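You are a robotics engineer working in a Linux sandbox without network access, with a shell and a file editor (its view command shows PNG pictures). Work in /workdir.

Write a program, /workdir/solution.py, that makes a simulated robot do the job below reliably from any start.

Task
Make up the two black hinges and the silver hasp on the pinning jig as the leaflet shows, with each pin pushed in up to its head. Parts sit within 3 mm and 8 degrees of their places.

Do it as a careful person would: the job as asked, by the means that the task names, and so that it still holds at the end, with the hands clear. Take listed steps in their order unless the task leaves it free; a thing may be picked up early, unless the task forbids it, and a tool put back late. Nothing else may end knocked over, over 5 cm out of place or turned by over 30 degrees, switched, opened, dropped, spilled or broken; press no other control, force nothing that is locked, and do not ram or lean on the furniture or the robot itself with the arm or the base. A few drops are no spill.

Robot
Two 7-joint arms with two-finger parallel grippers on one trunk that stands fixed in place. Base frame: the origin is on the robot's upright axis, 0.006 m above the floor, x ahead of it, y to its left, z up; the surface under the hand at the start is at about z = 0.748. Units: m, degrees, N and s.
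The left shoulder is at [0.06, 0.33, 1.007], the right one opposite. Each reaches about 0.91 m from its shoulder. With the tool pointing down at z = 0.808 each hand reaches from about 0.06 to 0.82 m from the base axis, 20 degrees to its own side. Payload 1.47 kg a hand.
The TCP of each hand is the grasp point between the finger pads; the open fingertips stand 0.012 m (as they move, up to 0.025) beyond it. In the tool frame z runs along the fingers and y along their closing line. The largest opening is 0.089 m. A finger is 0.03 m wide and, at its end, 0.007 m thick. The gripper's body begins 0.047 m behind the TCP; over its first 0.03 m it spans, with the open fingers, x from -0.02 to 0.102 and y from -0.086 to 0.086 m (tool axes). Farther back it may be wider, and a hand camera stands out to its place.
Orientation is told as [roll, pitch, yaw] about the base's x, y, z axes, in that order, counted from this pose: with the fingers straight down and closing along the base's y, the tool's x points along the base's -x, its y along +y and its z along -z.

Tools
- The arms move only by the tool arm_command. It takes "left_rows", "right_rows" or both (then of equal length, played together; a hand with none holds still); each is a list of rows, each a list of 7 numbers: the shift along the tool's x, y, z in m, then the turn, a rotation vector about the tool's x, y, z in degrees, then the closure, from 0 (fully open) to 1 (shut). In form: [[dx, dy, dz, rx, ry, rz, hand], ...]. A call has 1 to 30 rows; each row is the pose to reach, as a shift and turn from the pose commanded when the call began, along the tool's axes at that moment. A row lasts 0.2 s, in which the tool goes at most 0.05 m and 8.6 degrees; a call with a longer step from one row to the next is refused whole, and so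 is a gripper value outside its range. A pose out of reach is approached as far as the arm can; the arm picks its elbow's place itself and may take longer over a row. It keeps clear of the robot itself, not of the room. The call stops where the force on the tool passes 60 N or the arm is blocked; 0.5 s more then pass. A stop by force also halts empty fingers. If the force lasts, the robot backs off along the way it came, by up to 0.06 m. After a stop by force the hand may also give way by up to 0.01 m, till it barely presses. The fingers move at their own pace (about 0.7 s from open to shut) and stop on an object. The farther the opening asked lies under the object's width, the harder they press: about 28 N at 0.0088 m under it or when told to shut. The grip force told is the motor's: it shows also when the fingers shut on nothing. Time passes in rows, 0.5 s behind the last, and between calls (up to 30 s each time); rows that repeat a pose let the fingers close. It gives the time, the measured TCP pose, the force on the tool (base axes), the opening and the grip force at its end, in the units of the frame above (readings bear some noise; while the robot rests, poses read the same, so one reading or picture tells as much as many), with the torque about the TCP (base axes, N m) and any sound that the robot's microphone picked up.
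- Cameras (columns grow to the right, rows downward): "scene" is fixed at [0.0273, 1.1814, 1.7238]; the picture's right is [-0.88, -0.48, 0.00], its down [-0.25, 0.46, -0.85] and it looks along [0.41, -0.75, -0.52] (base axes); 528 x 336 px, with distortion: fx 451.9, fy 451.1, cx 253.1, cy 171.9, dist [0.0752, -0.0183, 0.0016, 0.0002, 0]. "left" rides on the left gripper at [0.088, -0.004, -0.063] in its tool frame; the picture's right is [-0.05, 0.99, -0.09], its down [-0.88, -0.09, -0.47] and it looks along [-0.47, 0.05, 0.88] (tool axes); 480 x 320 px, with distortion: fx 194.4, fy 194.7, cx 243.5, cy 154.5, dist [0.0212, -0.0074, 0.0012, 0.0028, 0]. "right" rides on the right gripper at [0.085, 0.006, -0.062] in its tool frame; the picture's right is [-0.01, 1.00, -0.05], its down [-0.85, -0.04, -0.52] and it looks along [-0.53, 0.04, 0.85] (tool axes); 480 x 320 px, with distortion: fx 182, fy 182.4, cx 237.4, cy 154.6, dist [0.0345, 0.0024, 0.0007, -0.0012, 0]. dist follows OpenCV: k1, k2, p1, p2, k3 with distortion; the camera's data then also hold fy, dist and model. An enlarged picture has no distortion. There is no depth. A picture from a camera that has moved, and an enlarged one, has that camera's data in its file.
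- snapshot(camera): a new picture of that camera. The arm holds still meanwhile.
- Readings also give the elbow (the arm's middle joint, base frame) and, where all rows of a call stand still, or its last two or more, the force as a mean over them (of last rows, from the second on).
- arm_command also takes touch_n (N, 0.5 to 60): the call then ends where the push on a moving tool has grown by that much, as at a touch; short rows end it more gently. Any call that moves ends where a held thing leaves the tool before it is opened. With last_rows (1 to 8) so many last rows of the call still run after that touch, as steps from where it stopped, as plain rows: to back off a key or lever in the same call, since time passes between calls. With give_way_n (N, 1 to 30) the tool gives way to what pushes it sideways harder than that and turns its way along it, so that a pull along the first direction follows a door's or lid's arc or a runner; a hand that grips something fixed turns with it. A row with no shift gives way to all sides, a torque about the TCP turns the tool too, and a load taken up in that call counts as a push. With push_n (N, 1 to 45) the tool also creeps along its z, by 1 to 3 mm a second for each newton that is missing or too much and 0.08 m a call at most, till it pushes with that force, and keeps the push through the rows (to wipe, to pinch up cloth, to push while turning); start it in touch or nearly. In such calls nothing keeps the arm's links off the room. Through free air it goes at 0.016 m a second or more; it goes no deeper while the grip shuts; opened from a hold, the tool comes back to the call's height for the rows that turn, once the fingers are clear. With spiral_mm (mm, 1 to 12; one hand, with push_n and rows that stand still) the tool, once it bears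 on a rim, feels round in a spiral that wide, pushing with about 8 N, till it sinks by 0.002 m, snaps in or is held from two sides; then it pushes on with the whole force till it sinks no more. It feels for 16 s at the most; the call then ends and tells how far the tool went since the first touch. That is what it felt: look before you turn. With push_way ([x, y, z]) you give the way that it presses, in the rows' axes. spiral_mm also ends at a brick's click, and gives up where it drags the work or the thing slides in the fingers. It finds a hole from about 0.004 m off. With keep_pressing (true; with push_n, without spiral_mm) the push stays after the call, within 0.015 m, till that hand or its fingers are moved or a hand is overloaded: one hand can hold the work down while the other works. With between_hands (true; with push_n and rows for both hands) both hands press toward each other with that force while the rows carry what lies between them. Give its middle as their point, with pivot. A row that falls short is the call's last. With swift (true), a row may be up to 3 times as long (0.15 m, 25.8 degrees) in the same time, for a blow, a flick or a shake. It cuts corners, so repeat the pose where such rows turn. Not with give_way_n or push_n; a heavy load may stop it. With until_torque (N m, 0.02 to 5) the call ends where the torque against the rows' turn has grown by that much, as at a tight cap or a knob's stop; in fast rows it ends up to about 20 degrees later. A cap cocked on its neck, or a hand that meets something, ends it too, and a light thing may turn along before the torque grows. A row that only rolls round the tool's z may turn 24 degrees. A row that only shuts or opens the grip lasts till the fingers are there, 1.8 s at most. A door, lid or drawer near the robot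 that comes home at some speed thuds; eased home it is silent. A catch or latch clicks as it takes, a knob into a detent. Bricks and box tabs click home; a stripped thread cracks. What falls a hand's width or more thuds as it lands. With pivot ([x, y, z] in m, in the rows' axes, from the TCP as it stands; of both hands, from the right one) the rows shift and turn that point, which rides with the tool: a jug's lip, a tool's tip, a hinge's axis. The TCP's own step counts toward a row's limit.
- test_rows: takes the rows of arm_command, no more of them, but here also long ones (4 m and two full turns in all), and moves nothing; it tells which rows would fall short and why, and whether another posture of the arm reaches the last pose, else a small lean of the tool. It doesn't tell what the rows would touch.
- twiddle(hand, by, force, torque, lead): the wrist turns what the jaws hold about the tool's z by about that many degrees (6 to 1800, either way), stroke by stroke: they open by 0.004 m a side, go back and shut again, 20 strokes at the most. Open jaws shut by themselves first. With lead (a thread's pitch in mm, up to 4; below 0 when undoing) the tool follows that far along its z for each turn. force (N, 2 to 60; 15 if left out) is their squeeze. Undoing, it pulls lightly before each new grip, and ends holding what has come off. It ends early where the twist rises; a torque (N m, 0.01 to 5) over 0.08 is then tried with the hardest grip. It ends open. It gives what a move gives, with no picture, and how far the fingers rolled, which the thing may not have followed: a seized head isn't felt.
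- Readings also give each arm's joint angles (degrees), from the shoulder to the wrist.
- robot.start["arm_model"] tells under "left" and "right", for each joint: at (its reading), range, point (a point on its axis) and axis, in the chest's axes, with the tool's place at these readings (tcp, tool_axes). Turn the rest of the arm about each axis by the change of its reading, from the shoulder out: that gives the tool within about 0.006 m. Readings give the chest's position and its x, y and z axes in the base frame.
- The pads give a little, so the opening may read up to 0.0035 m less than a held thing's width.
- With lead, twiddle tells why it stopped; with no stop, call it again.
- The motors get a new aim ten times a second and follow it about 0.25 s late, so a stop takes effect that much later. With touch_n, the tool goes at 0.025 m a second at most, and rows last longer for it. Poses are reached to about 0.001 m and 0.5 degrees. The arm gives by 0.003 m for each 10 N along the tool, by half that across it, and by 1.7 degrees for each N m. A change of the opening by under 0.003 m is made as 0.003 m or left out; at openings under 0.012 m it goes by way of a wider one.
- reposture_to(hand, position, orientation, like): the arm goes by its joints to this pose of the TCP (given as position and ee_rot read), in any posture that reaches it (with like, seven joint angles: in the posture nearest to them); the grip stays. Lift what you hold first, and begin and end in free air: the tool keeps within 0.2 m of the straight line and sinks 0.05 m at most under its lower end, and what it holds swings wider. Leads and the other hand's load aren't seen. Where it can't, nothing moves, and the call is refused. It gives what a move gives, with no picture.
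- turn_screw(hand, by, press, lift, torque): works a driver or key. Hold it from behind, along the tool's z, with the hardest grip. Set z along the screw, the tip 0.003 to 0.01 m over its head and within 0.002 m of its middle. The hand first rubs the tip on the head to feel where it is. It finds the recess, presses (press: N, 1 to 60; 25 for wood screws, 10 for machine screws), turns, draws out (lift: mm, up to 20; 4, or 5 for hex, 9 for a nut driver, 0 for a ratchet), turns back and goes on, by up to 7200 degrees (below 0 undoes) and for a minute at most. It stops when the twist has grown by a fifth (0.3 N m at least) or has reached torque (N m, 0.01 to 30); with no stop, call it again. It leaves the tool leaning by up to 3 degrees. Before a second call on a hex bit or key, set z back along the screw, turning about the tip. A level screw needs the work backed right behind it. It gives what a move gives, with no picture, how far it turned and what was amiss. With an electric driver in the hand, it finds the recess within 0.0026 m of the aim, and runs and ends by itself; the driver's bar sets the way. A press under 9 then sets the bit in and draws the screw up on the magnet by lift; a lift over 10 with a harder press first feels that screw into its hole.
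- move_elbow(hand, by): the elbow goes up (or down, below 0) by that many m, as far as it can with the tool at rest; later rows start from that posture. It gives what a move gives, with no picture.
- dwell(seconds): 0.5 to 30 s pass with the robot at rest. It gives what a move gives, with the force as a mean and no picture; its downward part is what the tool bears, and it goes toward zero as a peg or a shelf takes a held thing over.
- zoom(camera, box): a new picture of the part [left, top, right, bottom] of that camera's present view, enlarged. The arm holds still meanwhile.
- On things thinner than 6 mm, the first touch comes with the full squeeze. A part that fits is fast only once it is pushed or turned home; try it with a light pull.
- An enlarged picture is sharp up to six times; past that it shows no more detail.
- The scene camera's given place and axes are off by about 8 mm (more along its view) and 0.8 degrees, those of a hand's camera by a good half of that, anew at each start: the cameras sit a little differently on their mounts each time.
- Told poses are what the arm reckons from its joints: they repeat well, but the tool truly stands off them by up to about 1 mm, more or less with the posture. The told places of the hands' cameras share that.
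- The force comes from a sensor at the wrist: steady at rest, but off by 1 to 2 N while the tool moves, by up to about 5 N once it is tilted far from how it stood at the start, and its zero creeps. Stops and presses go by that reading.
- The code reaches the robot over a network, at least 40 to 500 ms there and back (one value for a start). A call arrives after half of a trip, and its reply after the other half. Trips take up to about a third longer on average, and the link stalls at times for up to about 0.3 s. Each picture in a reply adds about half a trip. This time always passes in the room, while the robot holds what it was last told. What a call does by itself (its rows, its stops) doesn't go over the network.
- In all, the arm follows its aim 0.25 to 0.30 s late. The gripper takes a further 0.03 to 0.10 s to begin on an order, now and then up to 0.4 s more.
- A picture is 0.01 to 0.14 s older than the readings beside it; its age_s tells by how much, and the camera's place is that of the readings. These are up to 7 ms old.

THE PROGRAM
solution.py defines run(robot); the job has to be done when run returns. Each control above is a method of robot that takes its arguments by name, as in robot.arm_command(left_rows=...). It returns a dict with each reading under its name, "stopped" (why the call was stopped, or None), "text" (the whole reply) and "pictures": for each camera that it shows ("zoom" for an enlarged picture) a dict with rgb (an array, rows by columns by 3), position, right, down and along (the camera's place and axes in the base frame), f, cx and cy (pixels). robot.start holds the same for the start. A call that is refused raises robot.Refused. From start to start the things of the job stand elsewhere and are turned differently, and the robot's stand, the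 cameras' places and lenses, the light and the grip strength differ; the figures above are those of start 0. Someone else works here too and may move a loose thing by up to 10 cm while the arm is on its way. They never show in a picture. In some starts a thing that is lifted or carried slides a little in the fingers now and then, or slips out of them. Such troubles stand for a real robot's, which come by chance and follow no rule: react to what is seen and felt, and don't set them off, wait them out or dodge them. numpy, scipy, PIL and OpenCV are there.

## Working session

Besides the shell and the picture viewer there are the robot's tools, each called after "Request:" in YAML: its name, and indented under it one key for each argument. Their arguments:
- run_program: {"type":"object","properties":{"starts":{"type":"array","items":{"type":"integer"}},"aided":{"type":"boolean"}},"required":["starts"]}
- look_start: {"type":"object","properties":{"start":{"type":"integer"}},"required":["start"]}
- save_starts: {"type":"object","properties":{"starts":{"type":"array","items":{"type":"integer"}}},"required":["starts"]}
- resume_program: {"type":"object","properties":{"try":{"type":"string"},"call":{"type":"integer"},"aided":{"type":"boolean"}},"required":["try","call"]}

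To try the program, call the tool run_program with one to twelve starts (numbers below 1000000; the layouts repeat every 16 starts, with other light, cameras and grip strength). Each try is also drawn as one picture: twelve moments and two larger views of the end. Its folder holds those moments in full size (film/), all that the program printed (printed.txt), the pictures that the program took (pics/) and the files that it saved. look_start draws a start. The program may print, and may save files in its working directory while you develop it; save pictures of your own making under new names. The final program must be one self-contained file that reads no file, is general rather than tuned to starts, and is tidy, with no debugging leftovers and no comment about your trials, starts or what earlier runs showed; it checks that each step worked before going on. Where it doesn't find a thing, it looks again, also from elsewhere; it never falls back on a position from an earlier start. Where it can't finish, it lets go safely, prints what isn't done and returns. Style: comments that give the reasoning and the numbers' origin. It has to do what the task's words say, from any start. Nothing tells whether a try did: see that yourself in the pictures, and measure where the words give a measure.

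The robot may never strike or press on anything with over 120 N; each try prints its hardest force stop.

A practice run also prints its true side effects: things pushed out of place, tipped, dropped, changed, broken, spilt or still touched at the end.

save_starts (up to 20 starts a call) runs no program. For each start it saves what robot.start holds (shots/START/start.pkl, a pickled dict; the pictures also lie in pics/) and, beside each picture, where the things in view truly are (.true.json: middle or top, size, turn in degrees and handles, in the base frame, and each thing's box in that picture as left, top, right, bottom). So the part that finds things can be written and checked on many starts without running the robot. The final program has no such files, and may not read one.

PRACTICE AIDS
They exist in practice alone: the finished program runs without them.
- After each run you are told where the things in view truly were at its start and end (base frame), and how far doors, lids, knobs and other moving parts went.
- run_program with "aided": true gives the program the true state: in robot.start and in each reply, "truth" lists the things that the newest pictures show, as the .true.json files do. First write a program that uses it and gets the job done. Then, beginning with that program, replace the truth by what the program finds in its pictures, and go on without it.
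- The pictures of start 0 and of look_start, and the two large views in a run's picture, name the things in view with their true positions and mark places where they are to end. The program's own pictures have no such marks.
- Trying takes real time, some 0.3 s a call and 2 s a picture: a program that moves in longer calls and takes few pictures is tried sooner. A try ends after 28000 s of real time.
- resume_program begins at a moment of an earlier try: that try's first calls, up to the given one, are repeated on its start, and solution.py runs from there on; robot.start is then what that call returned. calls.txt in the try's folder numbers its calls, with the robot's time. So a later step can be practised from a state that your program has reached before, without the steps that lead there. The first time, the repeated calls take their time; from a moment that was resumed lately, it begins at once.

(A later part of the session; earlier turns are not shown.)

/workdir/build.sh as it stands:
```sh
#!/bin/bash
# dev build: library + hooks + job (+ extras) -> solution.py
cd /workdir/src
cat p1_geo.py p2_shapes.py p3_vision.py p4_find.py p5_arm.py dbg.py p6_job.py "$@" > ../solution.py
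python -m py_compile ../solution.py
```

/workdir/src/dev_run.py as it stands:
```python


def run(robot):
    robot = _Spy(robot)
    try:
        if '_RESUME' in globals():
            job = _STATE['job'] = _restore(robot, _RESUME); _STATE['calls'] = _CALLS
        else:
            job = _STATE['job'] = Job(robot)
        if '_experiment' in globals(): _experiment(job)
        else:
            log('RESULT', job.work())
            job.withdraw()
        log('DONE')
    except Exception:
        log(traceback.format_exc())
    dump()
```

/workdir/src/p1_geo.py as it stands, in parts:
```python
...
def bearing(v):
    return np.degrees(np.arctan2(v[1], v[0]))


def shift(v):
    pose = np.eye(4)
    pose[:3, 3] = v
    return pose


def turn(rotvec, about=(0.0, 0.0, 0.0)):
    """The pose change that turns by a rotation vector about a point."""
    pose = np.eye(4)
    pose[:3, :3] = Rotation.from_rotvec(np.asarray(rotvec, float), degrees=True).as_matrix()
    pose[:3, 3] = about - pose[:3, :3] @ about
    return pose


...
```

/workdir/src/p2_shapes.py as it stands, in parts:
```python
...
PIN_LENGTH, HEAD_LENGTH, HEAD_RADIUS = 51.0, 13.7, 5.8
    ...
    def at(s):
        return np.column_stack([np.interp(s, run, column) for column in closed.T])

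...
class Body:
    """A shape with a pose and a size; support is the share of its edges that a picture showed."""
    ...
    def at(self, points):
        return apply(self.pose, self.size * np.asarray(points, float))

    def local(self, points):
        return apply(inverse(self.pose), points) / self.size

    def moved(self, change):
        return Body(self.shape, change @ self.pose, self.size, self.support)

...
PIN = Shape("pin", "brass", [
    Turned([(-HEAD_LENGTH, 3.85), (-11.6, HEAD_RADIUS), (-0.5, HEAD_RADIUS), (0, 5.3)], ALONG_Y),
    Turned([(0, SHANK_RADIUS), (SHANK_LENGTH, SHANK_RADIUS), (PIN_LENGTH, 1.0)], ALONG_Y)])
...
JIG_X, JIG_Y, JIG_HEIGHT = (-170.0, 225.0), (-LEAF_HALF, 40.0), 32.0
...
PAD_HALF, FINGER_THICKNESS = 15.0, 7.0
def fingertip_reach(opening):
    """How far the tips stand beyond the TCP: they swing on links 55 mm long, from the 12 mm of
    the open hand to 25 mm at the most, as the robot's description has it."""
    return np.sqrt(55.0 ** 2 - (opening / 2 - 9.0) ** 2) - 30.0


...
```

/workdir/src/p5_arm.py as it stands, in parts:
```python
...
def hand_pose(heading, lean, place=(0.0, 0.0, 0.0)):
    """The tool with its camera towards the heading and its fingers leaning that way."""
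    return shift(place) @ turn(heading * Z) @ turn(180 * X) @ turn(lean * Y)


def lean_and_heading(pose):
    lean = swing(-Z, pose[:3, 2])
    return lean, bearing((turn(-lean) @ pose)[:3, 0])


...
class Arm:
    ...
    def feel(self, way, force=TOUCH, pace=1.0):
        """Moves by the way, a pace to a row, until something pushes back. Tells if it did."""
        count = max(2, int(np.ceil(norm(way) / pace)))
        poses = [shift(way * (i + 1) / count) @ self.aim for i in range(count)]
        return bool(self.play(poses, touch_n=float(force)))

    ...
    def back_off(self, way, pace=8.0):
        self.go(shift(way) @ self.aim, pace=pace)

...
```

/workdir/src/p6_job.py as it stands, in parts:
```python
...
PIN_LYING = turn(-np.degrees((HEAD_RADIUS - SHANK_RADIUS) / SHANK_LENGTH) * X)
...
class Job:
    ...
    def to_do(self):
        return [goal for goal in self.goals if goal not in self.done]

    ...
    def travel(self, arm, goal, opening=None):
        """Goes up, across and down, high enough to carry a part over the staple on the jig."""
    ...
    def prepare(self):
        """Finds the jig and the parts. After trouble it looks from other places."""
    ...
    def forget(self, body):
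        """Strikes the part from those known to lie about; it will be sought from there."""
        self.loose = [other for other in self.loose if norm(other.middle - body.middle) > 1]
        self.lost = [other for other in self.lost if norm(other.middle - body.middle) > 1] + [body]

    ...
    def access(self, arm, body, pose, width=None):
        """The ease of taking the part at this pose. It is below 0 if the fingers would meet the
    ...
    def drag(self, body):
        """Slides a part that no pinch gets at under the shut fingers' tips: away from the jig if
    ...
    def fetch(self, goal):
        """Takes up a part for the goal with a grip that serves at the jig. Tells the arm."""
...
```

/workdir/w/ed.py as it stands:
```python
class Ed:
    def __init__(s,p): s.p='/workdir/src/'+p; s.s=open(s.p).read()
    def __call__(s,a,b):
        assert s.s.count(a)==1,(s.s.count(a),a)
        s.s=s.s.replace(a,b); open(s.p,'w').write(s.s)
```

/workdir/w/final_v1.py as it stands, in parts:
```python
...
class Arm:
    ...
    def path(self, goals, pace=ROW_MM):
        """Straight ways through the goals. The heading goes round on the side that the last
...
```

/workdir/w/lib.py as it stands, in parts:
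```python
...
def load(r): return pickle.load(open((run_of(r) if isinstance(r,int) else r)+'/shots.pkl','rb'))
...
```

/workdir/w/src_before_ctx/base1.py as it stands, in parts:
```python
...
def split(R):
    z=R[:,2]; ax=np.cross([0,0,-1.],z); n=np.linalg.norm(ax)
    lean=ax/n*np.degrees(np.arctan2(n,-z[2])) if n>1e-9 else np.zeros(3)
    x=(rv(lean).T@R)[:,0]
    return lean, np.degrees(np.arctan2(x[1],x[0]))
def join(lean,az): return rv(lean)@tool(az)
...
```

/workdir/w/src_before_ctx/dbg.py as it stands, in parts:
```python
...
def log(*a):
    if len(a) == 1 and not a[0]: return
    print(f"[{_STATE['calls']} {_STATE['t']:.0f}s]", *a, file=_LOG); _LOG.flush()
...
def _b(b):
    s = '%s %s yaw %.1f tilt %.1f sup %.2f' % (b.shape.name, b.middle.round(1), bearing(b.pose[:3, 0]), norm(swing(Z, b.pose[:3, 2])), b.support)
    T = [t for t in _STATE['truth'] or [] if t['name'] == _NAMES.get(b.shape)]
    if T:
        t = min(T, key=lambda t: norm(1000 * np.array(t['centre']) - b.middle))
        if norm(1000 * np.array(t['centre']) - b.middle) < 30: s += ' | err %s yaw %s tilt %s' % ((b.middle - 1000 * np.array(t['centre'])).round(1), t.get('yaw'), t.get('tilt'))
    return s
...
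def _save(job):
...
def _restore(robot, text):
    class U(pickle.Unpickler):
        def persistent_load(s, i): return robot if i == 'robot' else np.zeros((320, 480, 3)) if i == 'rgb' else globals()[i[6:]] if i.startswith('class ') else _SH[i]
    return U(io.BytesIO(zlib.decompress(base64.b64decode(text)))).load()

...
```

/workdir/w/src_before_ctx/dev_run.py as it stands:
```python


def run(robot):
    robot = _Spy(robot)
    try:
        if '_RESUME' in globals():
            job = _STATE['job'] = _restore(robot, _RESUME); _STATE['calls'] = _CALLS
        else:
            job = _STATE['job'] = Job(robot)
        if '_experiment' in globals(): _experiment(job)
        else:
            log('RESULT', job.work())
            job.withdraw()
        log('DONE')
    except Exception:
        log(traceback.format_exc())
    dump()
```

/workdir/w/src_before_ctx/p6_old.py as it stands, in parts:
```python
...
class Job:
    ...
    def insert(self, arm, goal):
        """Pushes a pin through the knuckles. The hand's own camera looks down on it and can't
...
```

```bash
cd /workdir && cat > w/last.py <<'E'
import sys,glob,cv2,numpy as np,re,os
rows=[]
for d in sys.argv[1:]:
    fs=sorted(glob.glob(d+'/pics/*_zoom.png'),key=lambda f:int(os.path.basename(f).split('_')[0]))
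    ims=[]
    for f in fs[-3:]:
        im=cv2.imread(f); im=(255*(im/255.)**.75).astype(np.uint8); im=cv2.resize(im,(300,200),interpolation=cv2.INTER_AREA)
        cv2.putText(im,d.split('start')[-1],(4,16),0,.5,(0,255,255)); ims.append(im)
    rows.append(np.hstack(ims))
if len(rows)%2: rows.append(rows[0]*0)
cv2.imwrite('/workdir/w/a.png',np.vstack([np.hstack(rows[i:i+2]) for i in range(0,len(rows),2)]))
E
python w/last.py runs/048_* runs/049_*
```

```text
(no output)
```

View /workdir/w/a.png

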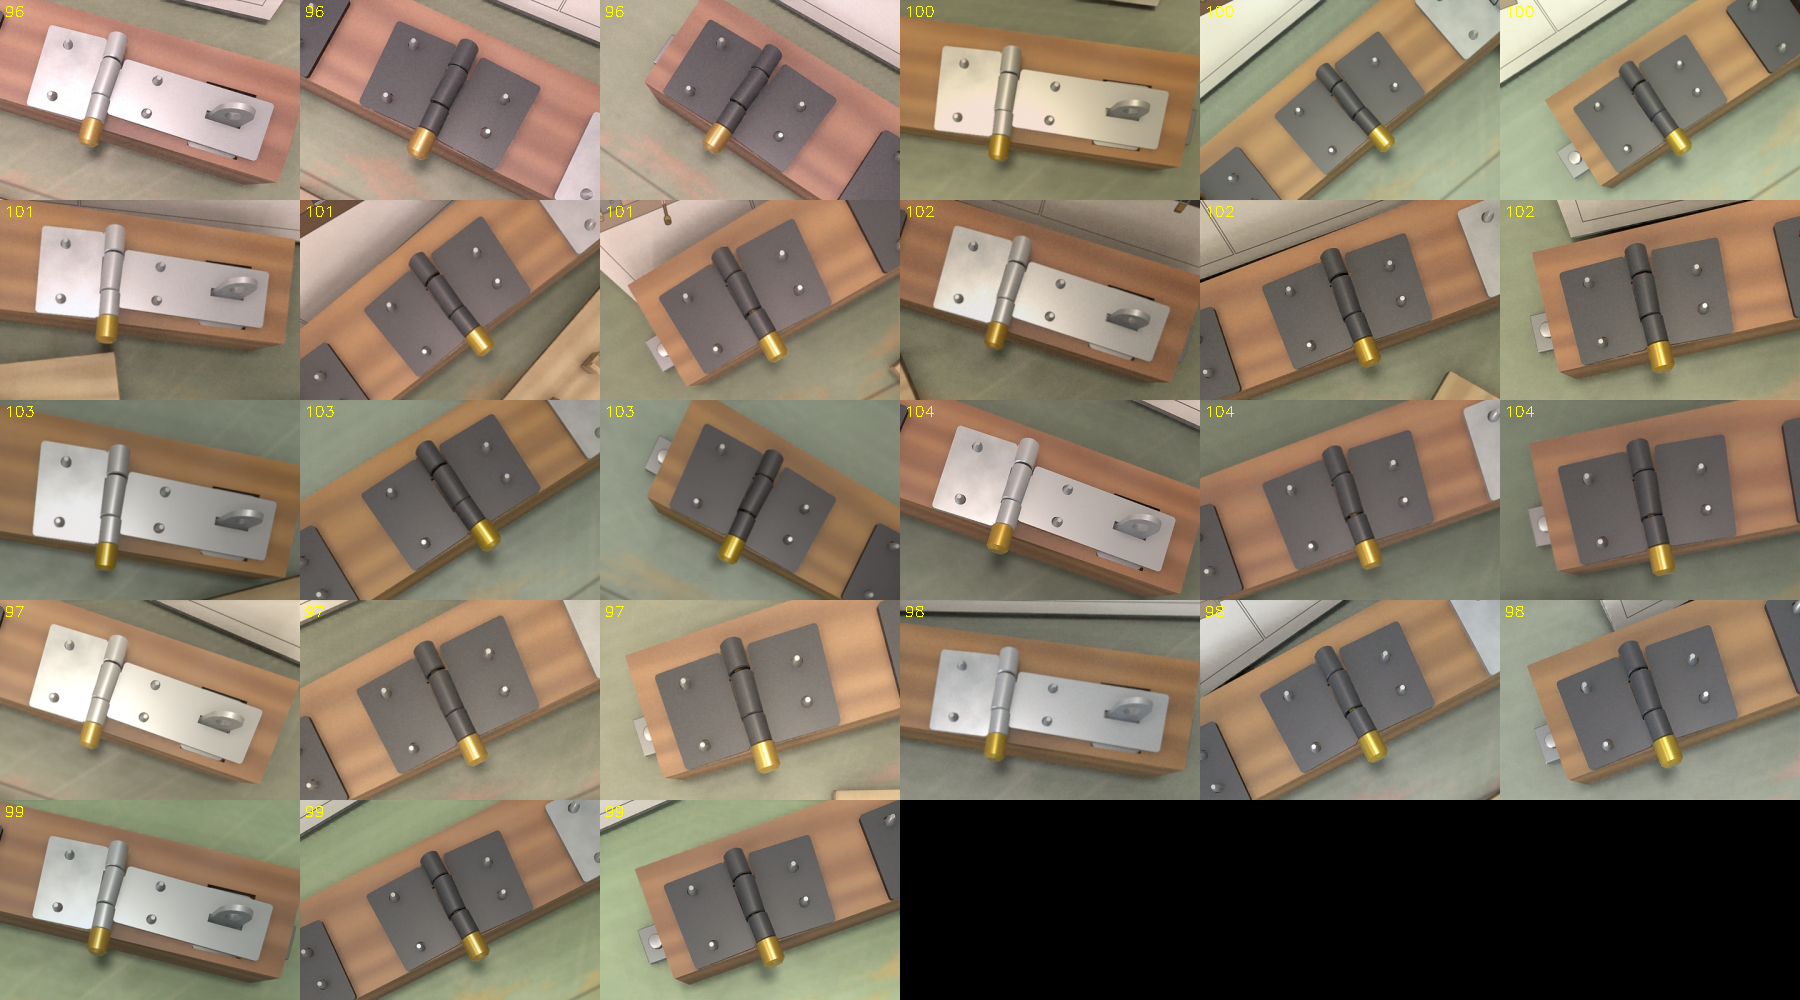

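Request:
run_program:
  starts: [105,106,107,108,109,110,111]

```text
start 105: the program ran to its end; ended at 1182 s after 733 calls; force stops 0; side effects: none; picture: runs/050_start105/film.png
truly, at the start (base frame, m): outer hinge leaf middle [0.722, -0.293, 0.769], turned -102.0 degrees; inner hinge leaf middle [0.648, 0.45, 0.769], turned -101.0 degrees; long hinge pin middle [0.683, 0.07, 0.767], turned -104.0 degrees; outer hinge leaf middle [0.702, -0.384, 0.769], turned -102.0 degrees; inner hinge leaf middle [0.631, 0.357, 0.769], turned -101.0 degrees; long hinge pin middle [0.673, 0.03, 0.767], turned -104.0 degrees; outer hasp leaf middle [0.741, -0.203, 0.769], turned -102.0 degrees; slotted hasp strap middle [0.607, 0.235, 0.769], turned -101.0 degrees; long hinge pin middle [0.663, -0.009, 0.767], turned -104.0 degrees; trunk staple middle [0.661, -0.081, 0.763], turned -148.0 degrees; outer leaf board middle [0.722, -0.291, 0.75], turned -102.0 degrees; pin board middle [0.667, 0.001, 0.753], turned -104.0 degrees; inner leaf board middle [0.626, 0.331, 0.75], turned -101.0 degrees
truly, at the end (base frame, m): outer hinge leaf middle [0.792, 0.088, 0.779], turned -78.0 degrees; inner hinge leaf middle [0.8, 0.049, 0.779], turned -82.0 degrees; long hinge pin middle [0.766, 0.192, 0.779], turned -78.0 degrees; outer hinge leaf middle [0.769, 0.213, 0.779], turned -78.0 degrees; inner hinge leaf middle [0.776, 0.174, 0.779], turned -80.0 degrees; long hinge pin middle [0.813, -0.057, 0.779], turned 103.0 degrees; outer hasp leaf middle [0.816, -0.036, 0.779], turned -78.0 degrees; slotted hasp strap middle [0.828, -0.103, 0.779], turned -80.0 degrees; long hinge pin middle [0.789, 0.067, 0.779], turned -79.0 degrees; trunk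 staple middle [0.833, -0.132, 0.783], turned -80.0 degrees; inner leaf board middle [0.626, 0.331, 0.75], turned -101.0 degrees; large thumb nut middle [0.571, 0.569, 0.756], turned -63.0 degrees; outer leaf board middle [0.722, -0.291, 0.75], turned -102.0 degrees; large thumb nut middle [0.544, 0.62, 0.756], turned -63.0 degrees; back stop middle [0.592, 0.673, 0.765], turned -63.0 degrees; spacer sleeve middle [0.519, 0.67, 0.759], turned -63.0 degrees
Both hinges and the hasp are made up, with each pin in up to its head.

start 106: the program ran to its end; ended at 1291 s after 751 calls; force stops 0; side effects: none; picture: runs/050_start106/film.png
truly, at the start (base frame, m): outer hinge leaf middle [0.616, -0.227, 0.872], turned -81.0 degrees; inner hinge leaf middle [0.626, 0.46, 0.874], turned -125.0 degrees; long hinge pin middle [0.595, 0.125, 0.869], turned -76.0 degrees; outer hinge leaf middle [0.631, -0.321, 0.872], turned -81.0 degrees; inner hinge leaf middle [0.574, 0.388, 0.874], turned -125.0 degrees; long hinge pin middle [0.604, 0.087, 0.869], turned -76.0 degrees; outer hasp leaf middle [0.601, -0.134, 0.872], turned -81.0 degrees; slotted hasp strap middle [0.506, 0.293, 0.874], turned -125.0 degrees; long hinge pin middle [0.613, 0.049, 0.869], turned -76.0 degrees; trunk staple middle [0.47, 0.052, 0.857], turned 75.0 degrees; inner leaf board middle [0.56, 0.368, 0.856], turned -125.0 degrees; pin board middle [0.612, 0.059, 0.857], turned -76.0 degrees
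truly, at the end (base frame, m): outer hinge leaf middle [0.727, 0.112, 0.882], turned -82.0 degrees; inner hinge leaf middle [0.731, 0.076, 0.882], turned -85.0 degrees; long hinge pin middle [0.723, 0.093, 0.882], turned -81.0 degrees; outer hinge leaf middle [0.714, 0.227, 0.882], turned -82.0 degrees; inner hinge leaf middle [0.718, 0.191, 0.882], turned -85.0 degrees; long hinge pin middle [0.71, 0.208, 0.882], turned -82.0 degrees; outer hasp leaf middle [0.741, -0.003, 0.882], turned -82.0 degrees; slotted hasp strap middle [0.748, -0.065, 0.882], turned -85.0 degrees; long hinge pin middle [0.737, -0.022, 0.882], turned -82.0 degrees; trunk staple middle [0.75, -0.091, 0.885], turned 97.0 degrees; inner leaf board middle [0.56, 0.368, 0.856], turned -125.0 degrees; outer leaf board middle [0.615, -0.225, 0.855], turned -81.0 degrees; pin board middle [0.612, 0.059, 0.857], turned -76.0 degrees; large thumb nut middle [0.472, 0.728, 0.862], turned -105.0 degrees; guide plate middle [0.625, 0.773, 0.871], turned 75.0 degrees
Both hinges and the hasp are made up, with each pin in up to its head.

start 107: the program ran to its end; ended at 854 s after 623 calls; force stops 0; side effects: none; picture: runs/050_start107/film.png
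truly, at the start (base frame, m): outer hinge leaf middle [0.633, -0.465, 0.869], turned -93.0 degrees; inner hinge leaf middle [0.579, 0.213, 0.871], turned -83.0 degrees; long hinge pin middle [0.464, -0.107, 0.867], turned -43.0 degrees; outer hinge leaf middle [0.628, -0.559, 0.869], turned -93.0 degrees; inner hinge leaf middle [0.591, 0.125, 0.871], turned -83.0 degrees; long hinge pin middle [0.496, -0.136, 0.867], turned -43.0 degrees; outer hasp leaf middle [0.637, -0.372, 0.869], turned -93.0 degrees; slotted hasp strap middle [0.606, 0.008, 0.871], turned -83.0 degrees; long hinge pin middle [0.528, -0.166, 0.867], turned -43.0 degrees; trunk staple middle [0.487, -0.379, 0.854], turned -102.0 degrees; inner leaf board middle [0.594, 0.1, 0.853], turned -83.0 degrees; pin board middle [0.521, -0.157, 0.854], turned -43.0 degrees; outer leaf board middle [0.633, -0.463, 0.851], turned -93.0 degrees
truly, at the end (base frame, m): outer hinge leaf middle [0.714, -0.006, 0.88], turned -90.0 degrees; inner hinge leaf middle [0.71, -0.165, 0.88], turned -92.0 degrees; long hinge pin middle [0.708, -0.025, 0.88], turned -90.0 degrees; outer hinge leaf middle [0.711, -0.127, 0.88], turned -90.0 degrees; inner hinge leaf middle [0.713, -0.044, 0.88], turned -92.0 degrees; long hinge pin middle [0.705, -0.146, 0.88], turned -90.0 degrees; outer hasp leaf middle [0.708, -0.248, 0.88], turned -90.0 degrees; slotted hasp strap middle [0.706, -0.313, 0.88], turned -92.0 degrees; long hinge pin middle [0.702, -0.267, 0.88], turned -90.0 degrees; trunk staple middle [0.705, -0.34, 0.883], turned -91.0 degrees; large thumb nut middle [0.563, 0.392, 0.858], turned -95.0 degrees; large thumb nut middle [0.567, 0.449, 0.858], turned -95.0 degrees; back stop middle [0.635,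 0.469, 0.867], turned -95.0 degrees; outer leaf board middle [0.633, -0.463, 0.851], turned -93.0 degrees; plate board middle [0.635, 0.469, 0.852], turned -95.0 degrees; guide plate middle [0.704, 0.463, 0.868], turned 85.0 degrees
Both hinges and the hasp are made up, with each pin in up to its head.

start 108: the program ran to its end; ended at 848 s after 635 calls; force stops 0; side effects: none; picture: runs/050_start108/film.png
truly, at the start (base frame, m): outer hinge leaf middle [0.555, -0.103, 0.675], turned -139.0 degrees; inner hinge leaf middle [0.572, -0.348, 0.675], turned -123.0 degrees; long hinge pin middle [0.601, 0.176, 0.674], turned -116.0 degrees; outer hinge leaf middle [0.498, -0.152, 0.675], turned -139.0 degrees; inner hinge leaf middle [0.528, -0.417, 0.675], turned -123.0 degrees; long hinge pin middle [0.585, 0.142, 0.674], turned -116.0 degrees; outer hasp leaf middle [0.611, -0.054, 0.675], turned -139.0 degrees; slotted hasp strap middle [0.469, -0.509, 0.675], turned -123.0 degrees; long hinge pin middle [0.569, 0.109, 0.674], turned -116.0 degrees; trunk staple middle [0.417, -0.108, 0.66], turned 141.0 degrees; pin board middle [0.574, 0.117, 0.662], turned -116.0 degrees; inner leaf board middle [0.515, -0.437, 0.659], turned -123.0 degrees; outer leaf board middle [0.556, -0.102, 0.659], turned -139.0 degrees; large thumb nut middle [0.625, 0.389, 0.665], turned -118.0 degrees; leaflet middle [0.852, -0.228, 0.776], turned -99.0 degrees; large thumb nut middle [0.648, 0.433, 0.665], turned -118.0 degrees
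truly, at the end (base frame, m): outer hinge leaf middle [0.685, -0.111, 0.682], turned -95.0 degrees; inner hinge leaf middle [0.68, -0.143, 0.682], turned -98.0 degrees; long hinge pin middle [0.677, -0.127, 0.682], turned -95.0 degrees; outer hinge leaf middle [0.697, -0.013, 0.682], turned -95.0 degrees; inner hinge leaf middle [0.693, -0.044, 0.682], turned -98.0 degrees; long hinge pin middle [0.69, -0.028, 0.682], turned -95.0 degrees; outer hasp leaf middle [0.672, -0.21, 0.682], turned -95.0 degrees; slotted hasp strap middle [0.665, -0.264, 0.682], turned -98.0 degrees; long hinge pin middle [0.665, -0.226, 0.682], turned -95.0 degrees; trunk staple middle [0.662, -0.285, 0.685], turned 83.0 degrees; inner leaf board middle [0.515, -0.437, 0.659], turned -123.0 degrees; large thumb nut middle [0.625, 0.389, 0.665], turned -118.0 degrees; pin board middle [0.574, 0.117, 0.662], turned -116.0 degrees; large thumb nut middle [0.648, 0.433, 0.665], turned -118.0 degrees; back stop middle [0.709, 0.426, 0.673], turned -118.0 degrees; guide plate middle [0.762, 0.398, 0.673], turned 62.0 degrees
Both hinges and the hasp are made up, with each pin in up to its head.

start 109: the program ran to its end; ended at 2266 s after 1132 calls; force stops 0; side effects: none; picture: runs/050_start109/film.png
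truly, at the start (base frame, m): outer hinge leaf middle [0.649, 0.266, 0.749], turned -95.0 degrees; inner hinge leaf middle [0.712, -0.237, 0.748], turned -94.0 degrees; long hinge pin middle [0.682, 0.025, 0.746], turned -110.0 degrees; outer hinge leaf middle [0.642, 0.19, 0.749], turned -95.0 degrees; inner hinge leaf middle [0.707, -0.308, 0.748], turned -94.0 degrees; long hinge pin middle [0.669, -0.011, 0.746], turned -110.0 degrees; outer hasp leaf middle [0.656, 0.343, 0.749], turned -95.0 degrees; slotted hasp strap middle [0.702, -0.402, 0.748], turned -94.0 degrees; long hinge pin middle [0.656, -0.047, 0.746], turned -110.0 degrees; trunk staple middle [0.763, 0.242, 0.734], turned 166.0 degrees; outer leaf board middle [0.649, 0.268, 0.732], turned -95.0 degrees; large thumb nut middle [0.65, 0.503, 0.737], turned -101.0 degrees; pin board middle [0.661, -0.038, 0.734], turned -110.0 degrees; large thumb nut middle [0.659, 0.553, 0.737], turned -101.0 degrees; inner leaf board middle [0.706, -0.328, 0.732], turned -94.0 degrees; back stop middle [0.72, 0.563, 0.745], turned -101.0 degrees
truly, at the end (base frame, m): outer hinge leaf middle [0.789, 0.126, 0.758], turned -92.0 degrees; inner hinge leaf middle [0.781, -0.022, 0.759], turned -94.0 degrees; long hinge pin middle [0.783, 0.108, 0.759], turned -92.0 degrees; outer hinge leaf middle [0.783, 0.013, 0.758], turned -92.0 degrees; inner hinge leaf middle [0.787, 0.09, 0.759], turned -94.0 degrees; long hinge pin middle [0.745, -0.122, 0.726], turned 172.0 degrees; outer hasp leaf middle [0.776, -0.1, 0.758], turned -93.0 degrees; slotted hasp strap middle [0.773, -0.161, 0.758], turned -93.0 degrees; long hinge pin middle [0.776, -0.005, 0.759], turned -92.0 degrees; trunk staple middle [0.771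, -0.186, 0.762], turned -93.0 degrees; outer leaf board middle [0.65, 0.268, 0.732], turned -95.0 degrees; inner leaf board middle [0.706, -0.328, 0.732], turned -94.0 degrees; large thumb nut middle [0.65, 0.503, 0.737], turned -101.0 degrees; large thumb nut middle [0.659, 0.553, 0.737], turned -101.0 degrees; back stop middle [0.72, 0.563, 0.745], turned -101.0 degrees; plate board middle [0.72, 0.563, 0.732], turned -101.0 degrees
Not finished, because the pin won't lie so that it can be taken. Still to be put in place: pin.

start 110: the program ran to its end; ended at 1283 s after 885 calls; force stops 0; side effects: none; picture: runs/050_start110/film.png
truly, at the start (base frame, m): outer hinge leaf middle [0.617, 0.162, 0.731], turned 85.0 degrees; inner hinge leaf middle [0.568, -0.086, 0.731], turned -36.0 degrees; long hinge pin middle [0.65, 0.358, 0.727], turned 113.0 degrees; outer hinge leaf middle [0.624, 0.235, 0.731], turned 85.0 degrees; inner hinge leaf middle [0.629, -0.13, 0.731], turned -36.0 degrees; long hinge pin middle [0.637, 0.388, 0.727], turned 113.0 degrees; outer hasp leaf middle [0.61, 0.089, 0.731], turned 85.0 degrees; slotted hasp strap middle [0.709, -0.187, 0.731], turned -36.0 degrees; long hinge pin middle [0.625, 0.418, 0.727], turned 113.0 degrees; trunk staple middle [0.585, 0.011, 0.717], turned -13.0 degrees; pin board middle [0.627, 0.409, 0.716], turned 113.0 degrees; outer leaf board middle [0.617, 0.16, 0.715], turned 85.0 degrees; inner leaf board middle [0.646, -0.142, 0.715], turned -36.0 degrees; large thumb nut middle [0.568, 0.638, 0.72], turned -108.0 degrees
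truly, at the end (base frame, m): outer hinge leaf middle [0.752, 0.281, 0.74], turned -81.0 degrees; inner hinge leaf middle [0.757, 0.247, 0.74], turned -83.0 degrees; long hinge pin middle [0.763, 0.155, 0.74], turned -81.0 degrees; outer hinge leaf middle [0.767, 0.173, 0.74], turned -81.0 degrees; inner hinge leaf middle [0.771, 0.139, 0.74], turned -83.0 degrees; long hinge pin middle [0.749, 0.263, 0.74], turned -81.0 degrees; outer hasp leaf middle [0.781, 0.065, 0.74], turned -81.0 degrees; slotted hasp strap middle [0.788, 0.006, 0.74], turned -83.0 degrees; long hinge pin middle [0.778, 0.047, 0.74], turned 99.0 degrees; trunk staple middle [0.791, -0.018, 0.744], turned -82.0 degrees; pin board middle [0.627, 0.409, 0.716], turned 113.0 degrees; inner leaf board middle [0.646, -0.142, 0.715], turned -36.0 degrees; large thumb nut middle [0.568, 0.638, 0.72], turned -108.0 degrees; outer leaf board middle [0.617, 0.16, 0.715], turned 85.0 degrees; large thumb nut middle [0.584, 0.685, 0.72], turned -108.0 degrees; back stop middle [0.645, 0.688, 0.728], turned -108.0 degrees
Both hinges and the hasp are made up, with each pin in up to its head.

start 111: the program ran to its end; ended at 949 s after 715 calls; force stops 0; side effects: none; picture: runs/050_start111/film.png
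truly, at the start (base frame, m): outer hinge leaf middle [0.48, -0.16, 0.731], turned 76.0 degrees; inner hinge leaf middle [0.582, 0.182, 0.73], turned 92.0 degrees; long hinge pin middle [0.615, 0.046, 0.728], turned -99.0 degrees; outer hinge leaf middle [0.5, -0.079, 0.731], turned 76.0 degrees; inner hinge leaf middle [0.58, 0.262, 0.73], turned 92.0 degrees; long hinge pin middle [0.609, 0.009, 0.728], turned -99.0 degrees; outer hasp leaf middle [0.455, -0.25, 0.731], turned -26.0 degrees; slotted hasp strap middle [0.576, 0.369, 0.73], turned 92.0 degrees; long hinge pin middle [0.603, -0.027, 0.728], turned -99.0 degrees; trunk staple middle [0.65, -0.233, 0.717], turned 177.0 degrees; outer leaf board middle [0.479, -0.162, 0.715], turned 76.0 degrees; inner leaf board middle [0.579, 0.285, 0.714], turned 92.0 degrees; pin board middle [0.606, -0.018, 0.716], turned -99.0 degrees
truly, at the end (base frame, m): outer hinge leaf middle [0.714, 0.102, 0.742], turned -93.0 degrees; inner hinge leaf middle [0.72, 0.181, 0.742], turned -97.0 degrees; long hinge pin middle [0.706, 0.084, 0.742], turned -94.0 degrees; outer hinge leaf middle [0.724, 0.218, 0.742], turned -93.0 degrees; inner hinge leaf middle [0.711, 0.065, 0.742], turned -97.0 degrees; long hinge pin middle [0.696, -0.033, 0.742], turned -94.0 degrees; outer hasp leaf middle [0.704, -0.015, 0.742], turned -93.0 degrees; slotted hasp strap middle [0.698, -0.078, 0.742], turned -96.0 degrees; long hinge pin middle [0.716, 0.2, 0.742], turned -94.0 degrees; trunk staple middle [0.696, -0.103, 0.746], turned -95.0 degrees; inner leaf board middle [0.579, 0.285, 0.714], turned 92.0 degrees; outer leaf board middle [0.479, -0.162, 0.715], turned 76.0 degrees; pin board middle [0.606, -0.018, 0.716],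 turned -99.0 degrees; large thumb nut middle [0.545, 0.642, 0.72], turned -110.0 degrees; leaflet middle [0.866, -0.012, 0.828], turned -91.0 degrees
Both hinges and the hasp are made up, with each pin in up to its head.
```

```bash
cd /workdir; d=runs/050_start109; ls $d/pics/*.png | wc -l; ls $d/film; cat > w/seq.py <<'E'
import sys,glob,cv2,numpy as np,re,os
d,a,b,step,cols=sys.argv[1],*map(int,sys.argv[2:6]); W=int(sys.argv[6]) if len(sys.argv)>6 else 240
fs=sorted(glob.glob(d+'/pics/*_zoom.png'),key=lambda f:int(os.path.basename(f).split('_')[0]))
calls=[int(l.split()[0]) for l in open(d+'/calls.txt') if l.split()[-1]=='zoom']
print(len(fs),len(calls))
calls=calls[-len(fs):]
ims=[]
for c,f in [(c,f) for c,f in zip(calls,fs) if a<=c<=b][::step]:
    im=cv2.imread(f); im=(255*(im/255.)**.75).astype(np.uint8); im=cv2.resize(im,(W,W*2//3),interpolation=cv2.INTER_AREA)
    cv2.putText(im,str(c),(4,16),0,.5,(0,255,255)); ims.append(im)
while len(ims)%cols: ims.append(ims[0]*0)
cv2.imwrite('/workdir/w/a.png',np.vstack([np.hstack(ims[i:i+cols]) for i in range(0,len(ims),cols)]))
E
python w/seq.py $d 560 860 3 7 220; cat resume.sh; cat src/dbg.py
```

```text
253
00_0s.png
01_52s.png
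02_116s.png
03_214s.png
04_336s.png
05_513s.png
06_744s.png
07_922s.png
08_1141s.png
09_1488s.png
10_1843s.png
11_2266s.png
250 250
#!/bin/bash
# resume.sh RUN CALL [extra.py] : dev build that goes on from the job's saved state
cd /workdir
python - <<P
import pickle
S=pickle.load(open('runs/$1/states.pkl','rb')); print(sorted(S))
open('src/_resume.py','w').write('\n_RESUME=%r\n_CALLS=$2\n'%S[$2])
P
./build.sh _resume.py $3 dev_run.py
# ---- development hooks (not part of the final program) ----
import pickle, sys, time, traceback
np.set_printoptions(suppress=True, linewidth=200, precision=2)
_LOG = open('log.txt', 'w'); _SHOTS = []; _STATE = dict(calls=0, truth=None, data=None, t=0)
def log(*a):
    if len(a) == 1 and not a[0]: return
    print(f"[{_STATE['calls']} {_STATE['t']:.0f}s]", *a, file=_LOG); _LOG.flush()
class _Spy:
    def __init__(s, robot): s._r = robot; s.start = robot.start; s.Refused = robot.Refused
    def __getattr__(s, name):
        f = getattr(s._r, name)
        def call(**kw):
            r = f(**kw); _STATE['calls'] += 1; _STATE['t'] = r.get('t', _STATE['t']); _STATE['reply'] = r
            if name in ('zoom', 'snapshot'): _STATE['truth'] = r.get('truth'); _STATE['data'] = list(r['pictures'].values())[0]
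            elif 'chest axes' in r['text']:
                extra = [l for l in r['text'].split('chest axes')[1].split('\n')[1:] if l and 'changed by as much' not in l and 'so far' not in l]
                if extra: log('   TEXT', ' | '.join(extra)[:300])
            _watch(r)
            return r
        return call
_photo = Arm.photograph
def _photograph(self, points, tag=None):
    pic = _photo(self, points); pic.index = len(_SHOTS)
    _SHOTS.append(dict(_STATE['data'], tag=tag or sys._getframe(1).f_code.co_name, hand=self.name, tool=self.pose, mount=self.mount, opening=self.opening, q=self.joints, truth=_STATE['truth'], call=_STATE['calls'], fits=[]))
    return pic
Arm.photograph = _photograph
def dump(): pickle.dump(_SHOTS, open('shots.pkl', 'wb'))
_NAMES = {OUTER: 'outer hinge leaf', INNER: 'inner hinge leaf', HASP: 'outer hasp leaf', STRAP: 'slotted hasp strap', STAPLE: 'trunk staple', PIN: 'long hinge pin'}
def _b(b):
    s = '%s %s yaw %.1f tilt %.1f sup %.2f' % (b.shape.name, b.middle.round(1), bearing(b.pose[:3, 0]), norm(swing(Z, b.pose[:3, 2])), b.support)
    T = [t for t in _STATE['truth'] or [] if t['name'] == _NAMES.get(b.shape)]
    if T:
        t = min(T, key=lambda t: norm(1000 * np.array(t['centre']) - b.middle))
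        if norm(1000 * np.array(t['centre']) - b.middle) < 30: s += ' | err %s yaw %s tilt %s' % ((b.middle - 1000 * np.array(t['centre'])).round(1), t.get('yaw'), t.get('tilt'))
    return s
_fit = fit
def fit(body, pictures, others=(), **kw):
    b = _fit(body, pictures, others, **kw)
    for p in pictures:
        if hasattr(p, 'index') and _SHOTS[p.index]['tag'] != 'survey':
            _SHOTS[p.index]['fits'].append((b.shape.name + (str(len(b.shape.pieces)) if b.shape.name == 'jig' else ''), b.pose, b.size, b.support, [(o.shape.name, o.pose, o.size) for o in others], p.camera))
    return b

def _watch(r):
    job = _STATE.get('job')
    if not job or job.jig is None or 'left_elbow' not in r: return
    for arm in job.arms:
        u = job.outward(arm, 1000 * np.array(r[arm.name + '_elbow'])) - max(job.span[arm], job.outward(arm, arm.shoulder))
        if u > max(15, _STATE.get(arm.name, 0) + 3): _STATE[arm.name] = u; log('   ELBOW', arm.name, '%.0f' % u, r[arm.name + '_joint angles'])
        if arm.load and r.get('truth'):
            a = Arm.__new__(Arm); a.name = arm.name; a.read(r); b = arm.load.moved(a.pose)
            T = [t for t in r['truth'] if t['name'] == _NAMES[b.shape]]
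            if not T: continue
            t = min(T, key=lambda t: norm(1000 * np.array(t['centre']) - b.middle)); p = apply(inverse(a.pose), 1000 * np.array(t['centre']))
            last = _STATE.get('inhand'); _STATE['inhand'] = p
            if last is not None and norm(p - last) > 2.2: log('   SLID', b.shape.name, (a.pose[:3, :3] @ (p - last)) @ b.pose[:3, :3], 'tilt', t['tilt'], 'dyaw %.0f' % wrap(t['yaw'] - bearing(b.pose[:3, 0])), 'h %.0f' % (b.middle[2] - job.table), 'open', round(a.opening, 1))
    if not any(arm.load for arm in job.arms): _STATE['inhand'] = None


import io, base64, zlib
_SH = {s.name: s for s in [*_NAMES, JIG]}; _SAVED = {}
def _save(job):
    class P(pickle.Pickler):
        def persistent_id(s, o):
            if isinstance(o, Shape): return o.name
            if isinstance(o, _Spy): return 'robot'
            if isinstance(o, type) and o.__name__ in ('Job', 'Arm', 'Body'): return 'class ' + o.__name__
            if isinstance(o, np.ndarray) and o.size > 100000: return 'rgb'
    f = io.BytesIO(); P(f).dump(job); _SAVED[_STATE['calls']] = base64.b64encode(zlib.compress(f.getvalue())).decode()
    pickle.dump(_SAVED, open('states.pkl', 'wb'))
def _restore(robot, text):
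    class U(pickle.Unpickler):
        def persistent_load(s, i): return robot if i == 'robot' else np.zeros((320, 480, 3)) if i == 'rgb' else globals()[i[6:]] if i.startswith('class ') else _SH[i]
    return U(io.BytesIO(zlib.decompress(base64.b64decode(text)))).load()

_go = Arm.go
def _logged_go(self, *goals, **kw):
    before = self.pose, self.joints
    try: _go(self, *goals, **kw)
    except Trouble as e:
        if 'short' in str(e):
            log('   SHORT from', before[0][:3, 3], lean_and_heading(before[0]), before[1], 'to', goals[-1][:3, 3], lean_and_heading(goals[-1]), 'got', self.place, lean_and_heading(self.pose), self.joints, 'slack', self.slack(goals[-1]))
            log('   SHORT text', ' | '.join(l for l in _STATE['reply']['text'].split('\n') if not l.startswith(('left_', 'right_', 'chest', 't:')))[:500])
        raise
Arm.go = _logged_go
```

View /workdir/w/a.png

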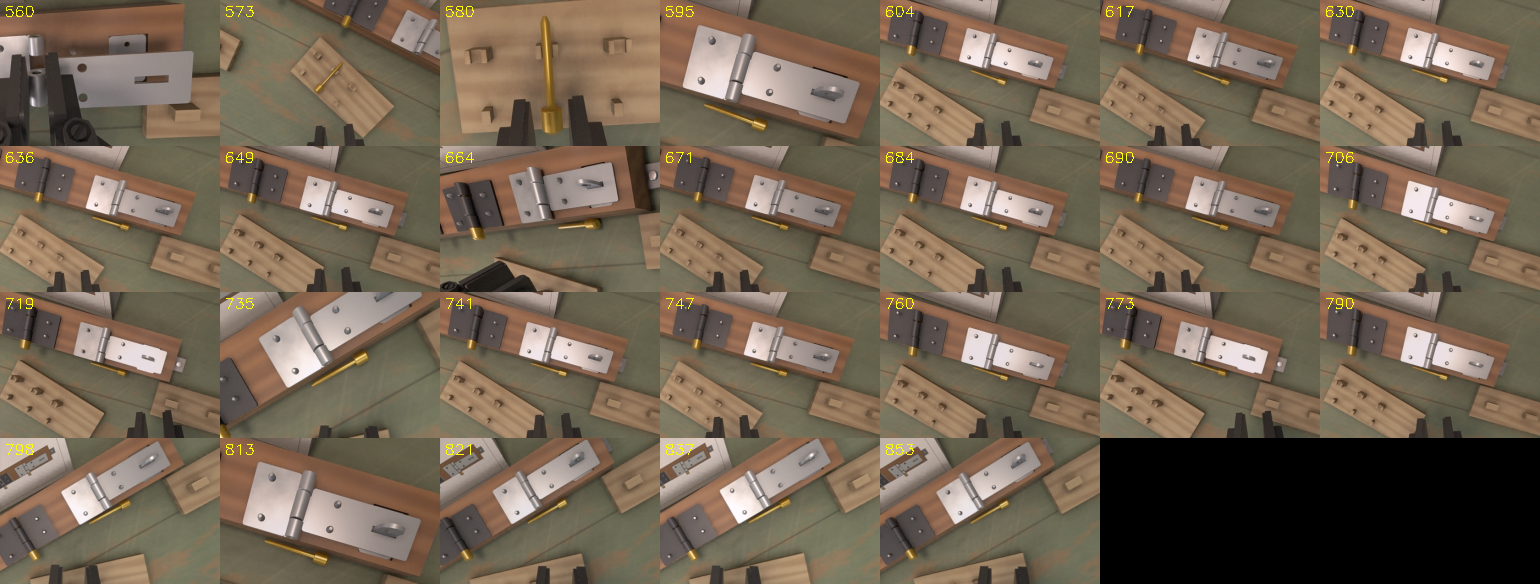

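```bash
cd /workdir && cat w/jl.py src/x3.py; ls -d runs/04[0-7]_* | tr '\n' ' '; grep -n "log(" src/p6_job.py | sed -n 1,60p | cut -c1-140 | grep -E "DRAG|RESCUE|STAGE|STEP"
```

```text
from lib import *
os.chdir('/tmp')
for _f in ('dbg','p6_job'): exec(compile(open(f'/workdir/src/{_f}.py').read(),f'/workdir/src/{_f}.py','exec'))
def state(run,call=None):
    S=pickle.load(open(f'/workdir/runs/{run}/states.pkl','rb'))
    return _restore(None,S[call or min(S)])
def terms(job,arm,pose,rise=80.):
    place = pose[:3, 3]
    hand, wrist, elbow, shoulder = job.outward(arm, [place, place - WRIST_BACK * pose[:3, 2], arm.elbow_for(pose), arm.shoulder])
    e2=shoulder + 0.3 * (hand - shoulder) + 0.75 * (wrist - hand)
    lim=max(job.span[arm], shoulder) + 25
    w,roll=arm.wrist_for(pose); w2,_=arm.wrist_for(shift(rise*Z)@pose)
    return 'wrist %d elbow %d/%d other %d len %d %d roll %d palm %d'%(lim-wrist,lim-elbow,lim-e2,min(hand, wrist) - job.outward(arm, job.other(arm).shoulder) - 160,norm(w),norm(w2),roll,apply(pose, PALM)[:, 2].min() - job.table - 27.0)
import json
def pics_of(run,job,first,last,opening=14.0):
    "pictures rebuilt from the pics folder"
    out=[]
    def cam(j):
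        c=shift(1000*np.array(j['position'])); c[:3,:3]=Rotation.from_matrix(np.column_stack([j[k] for k in ('right','down','along')])).as_matrix(); return c
    for k,f in enumerate(sorted(glob.glob(f'/workdir/runs/{run}/pics/*zoom.png'))[first:last]):
        j=json.load(open(f[:-3]+'json')); j['rgb']=cv2.imread(f)[...,::-1]; arm=job.arms[k>=4]
        out.append(Picture(j,cam(j)@inverse(arm.mount),arm.mount,opening))
    return out

def _experiment(job):
    n = len(job.done); job.troubles = 0
    while len(job.done) <= n and job.troubles < 6:
        try: job.step()
        except (Trouble, job.robot.Refused) as t: log('TROUBLE', t); job.troubles += 1
    log('RESULT', len(job.done) - n); job.withdraw()
runs/040_start70 runs/040_start71 runs/040_start72 runs/040_start73 runs/040_start74 runs/041_start74 runs/042_start74 runs/043_start74 runs/044_start74 runs/045_start75 runs/045_start76 runs/045_start77 runs/045_start78 runs/045_start79 runs/046_start80 runs/046_start81 runs/046_start82 runs/046_start83 runs/046_start84 runs/046_start85 runs/046_start90 runs/046_start95 runs/047_start85 547:        log('  STAGE', best[0], arm.name, lean_and_heading(body.pose @ grip), lying.middle, bearing(lying.pose[:3, 0]))
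565:            log('  RESCUE', arm.name, width, body.local(apply(pose, [0, 0, 24])), lean_and_heading(pose), lean_and_heading(end), body.ti
588:        log('  DRAG', arm.name, lean_and_heading(pose), self.jig.local(apply(pose, [0, 0, 24])), self.jig.local(body.middle))
890:        log('STEP', self.goals.index(goal), goal.shape.name, _save(self))
```

```bash
cd /workdir && cat > w/t120.py <<'E'
from jl import *
import multiprocessing as mp
class Got(Exception): pass
def one(run):
    S=pickle.load(open(f'/workdir/runs/{run}/states.pkl','rb'))
    jobs=[_restore(None,S[c]) for c in sorted(S)]
    job=[j for j in jobs if len(j.done)==6][0]; job.troubles=0
    goal=job.to_do[0]; s=job.size; job.loose=[b for b in job.loose if b.shape is not PIN]
    def pick(*a,**k): raise Got(sys._getframe(1).f_code.co_name[0])
    job.pick=pick; job.travel=pick
    out=[run]
    for gap in (0,8,18,35):
        row=''
        for a in range(-180,180,15):   # 0: tip towards the jig
            p=job.jig.pose@shift([0,-25*s,-JIG_HEIGHT*s+HEAD_RADIUS*s])@turn(a*Z)@PIN_LYING
            b=Body(PIN,p,s,1.0); l=job.jig.local(b.corners)*s; tip=job.jig.local(b.at(51*Y))*s
            b=b.moved(shift(-(l[:,1].max()+25*s+gap)*job.ahead-tip[0]*job.jig.pose[:3,0]))
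            job.locate=lambda g: b
            try: job.fetch(goal)
            except Got as g: row+=str(g)
            except Trouble: row+='X'
        out.append(row)
    return ' '.join(out)
print('\n'.join(mp.Pool(6).map(one,sys.argv[1:])))
E
cd w; time python t120.py 045_start77 046_start80 040_start73 045_start76 046_start82 046_start83
```

```text
multiprocessing.pool.RemoteTraceback: 
"""
Traceback (most recent call last):
  File "/workdir/w/t120.py", line 6, in one
    jobs=[_restore(None,S[c]) for c in sorted(S)]
          ^^^^^^^^
NameError: name '_restore' is not defined
"""

The above exception was the direct cause of the following exception:

Traceback (most recent call last):
  File "/workdir/w/t120.py", line 24, in <module>
    print('\n'.join(mp.Pool(6).map(one,sys.argv[1:])))
                    ~~~~~~~~~~~~~~^^^^^^^^^^^^^^^^^^
NameError: name '_restore' is not defined

real	0m0.781s
user	0m0.538s
sys	0m0.106s
```

```bash
cd /workdir/w; sed -i 's/_restore(None,S\[c\])/state(run,c)/' t120.py; time python t120.py 045_start77 046_start80 040_start73 045_start76 046_start82 046_start83 2>&1 | tail
```

```text
045_start77 rrrrrdddfffffffffdddrrrr rrrrrrddfffffffffddrrrrr ssssssrfffffffffffrsssss ssssssffffffffffffffssss
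046_start80 rrrrrdddfffffffffdddrrrr srrrrrdfffffffffffdrrrrr ssssssdfffffffffffdsssss ssssssffffffffffffffssss
040_start73 rrrrrdddfffffffffdddrrrr srrrrrdfffffffffffdrrrrr ssssssdfffffffffffdsssss ssssffffffffffffffssssss
045_start76 rrrrrdddfffffffffdddrrrr srrrrrrrfffffffffrrrrrrr fsssssrfffffffffffrsffff fsssffffffffffffffffffff
046_start82 rrrrrdddfffffffffdddrrrr srrrrrdrfffffffffrrrrrrr ssssssrsffffffffffrsssss sssssssffffffffffffffsss
046_start83 rrrrrdddfffffffffdddrrrr rrrrrrddfffffffffrdrrrrr ssssssdfffffffffffrsssss sssssssffffffffffffffsss
real	1m37.946s
user	2m57.195s
sys	0m13.194s
```

```bash
cd /workdir && python - <<'E'
import sys
sys.path.insert(0,'w')
from ed import Ed
e=Ed('p6_job.py')
e('''                return
        self.drag(body)
''','''                return
        if not (body.shape is PIN and self.nudge(body)):
            self.drag(body)

    def nudge(self, pin):
        """Turns a pin that lies along the jig's foot, where no finger fits behind it and pressing
        on it would roll it nearer still. The shut fingers push on the end of its head, at a slant
        that takes the head away from the jig. Tells whether they could get there."""
        end, along = pin.at(-HEAD_LENGTH * Y), self.jig.pose[:3, 0]
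        room = (JIG_Y[0] - self.jig.local(end)[1]) * self.size
        lengthwise = pin.pose[:3, 1] @ along
        if room < 0 or abs(lengthwise) < 0.7:
            return False
        way, plans = np.sign(lengthwise) * along, []
        # The fingers' leading corner comes down 12 mm behind the head, and just clear of the jig.
        corner = end - 12.0 * way + min(room - 2.5, 20.0) * self.ahead
        tip = np.array([PAD_HALF, np.sign(lengthwise) * FINGER_THICKNESS, fingertip_reach(0.0)])
        # Leaning ahead lifts that corner over the head, so leaning like a broom adds the reach.
        for arm, lean, trail in itertools.product(self.arms, (0, 5, 10, 15, 20), (0, 12, 24, 32)):
            height = 2 * PAD_HALF * np.sin(np.radians(lean)) * np.cos(np.radians(trail))
            pose = (shift([*corner[:2], self.table + height]) @ turn(trail * np.cross(Z, way))
                    @ hand_pose(bearing(self.ahead), lean) @ shift(-tip))
            ease = min(self.access(arm, pin, pose, 0.0), self.ease(arm, shift(30 * way) @ pose))
            if ease > 0:
                plans.append((min(ease, 5.0) - lean - trail / 5, arm, pose))
        if not plans:
            return False
        _, arm, pose = max(plans, key=lambda plan: plan[0])
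        log('  NUDGE', arm.name, lean_and_heading(pose), room, _b(pin))
        self.forget(pin)
        self.travel(arm, shift(45 * Z - 4 * self.ahead) @ pose, opening=0.0)
        arm.feel(-50 * Z, pace=2.0)
        arm.back_off(Z)
        for stroke in (4 * self.ahead, 17 * way, 40 * way - 30 * self.ahead):
            arm.feel(stroke, force=5.0, pace=2.0)
        arm.back_off(-8 * way)
        arm.back_off(40 * Z)
        return True
''')
E
cat > src/x6.py <<'E'

def _experiment(job):
    job.prepare(); log('STATE', _save(job))
E
./build.sh x6.py dev_run.py; cd w; sed -i 's/for a in range(-180,180,15):/for a in (-120,-105,-90,-75,75,90,105,120):/' t120.py;  time python t120.py 045_start7{5,6,7,8,9} 046_start8{0,1,2,3,4} 046_start90 047_start85 040_start7{0,1,2,3} 2>&1 | tail -20
```

```text
045_start75 rnnnnnnr rrrrrrrr ssrffrss sfffffff
045_start76 rnnnnnnr rrrrrrrr ssrffrsf ffffffff
045_start77 rnnnnnnr rrnnnnrr ssrffrss ssfffffs
045_start78 rnnnnnnr rrrrrrrr fsrffrss fffffsss
045_start79 rnnnnnnr rrrrrrrr ssrffrss ffffffff
046_start80 rnnnnnnr rrnffnrr ssnffnss ssfffffs
046_start81 rnnnnnnr rrnffnrr ssnffnss sfffffff
046_start82 rnnnnnnr rrnrrrrr ssrsfrss sssfffff
046_start83 rnnnnnnr rrnnrnrr ssnffrss sssfffff
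046_start84 rnnnnnnr rrrrrrrr ssrffrsf sfffffff
046_start90 rnnnnnnr rrrrrnrr ssrffrss ffffffss
047_start85 rnnnnnnr rrnrrnrr ssnffrss ssffffff
040_start70 rnnnnnnr rrrrrrrr ssrffrsf sfffffff
040_start71 rnnnnnnr rrrrrrrr ssrffrss ffffffff
040_start72 rnnnnnnr rrnnnnrr ssrffrss ssfffffs
040_start73 rnnnnnnr rrnffnrr ssnffnss fffffsss
real	1m9.716s
user	2m12.264s
sys	0m4.888s
```

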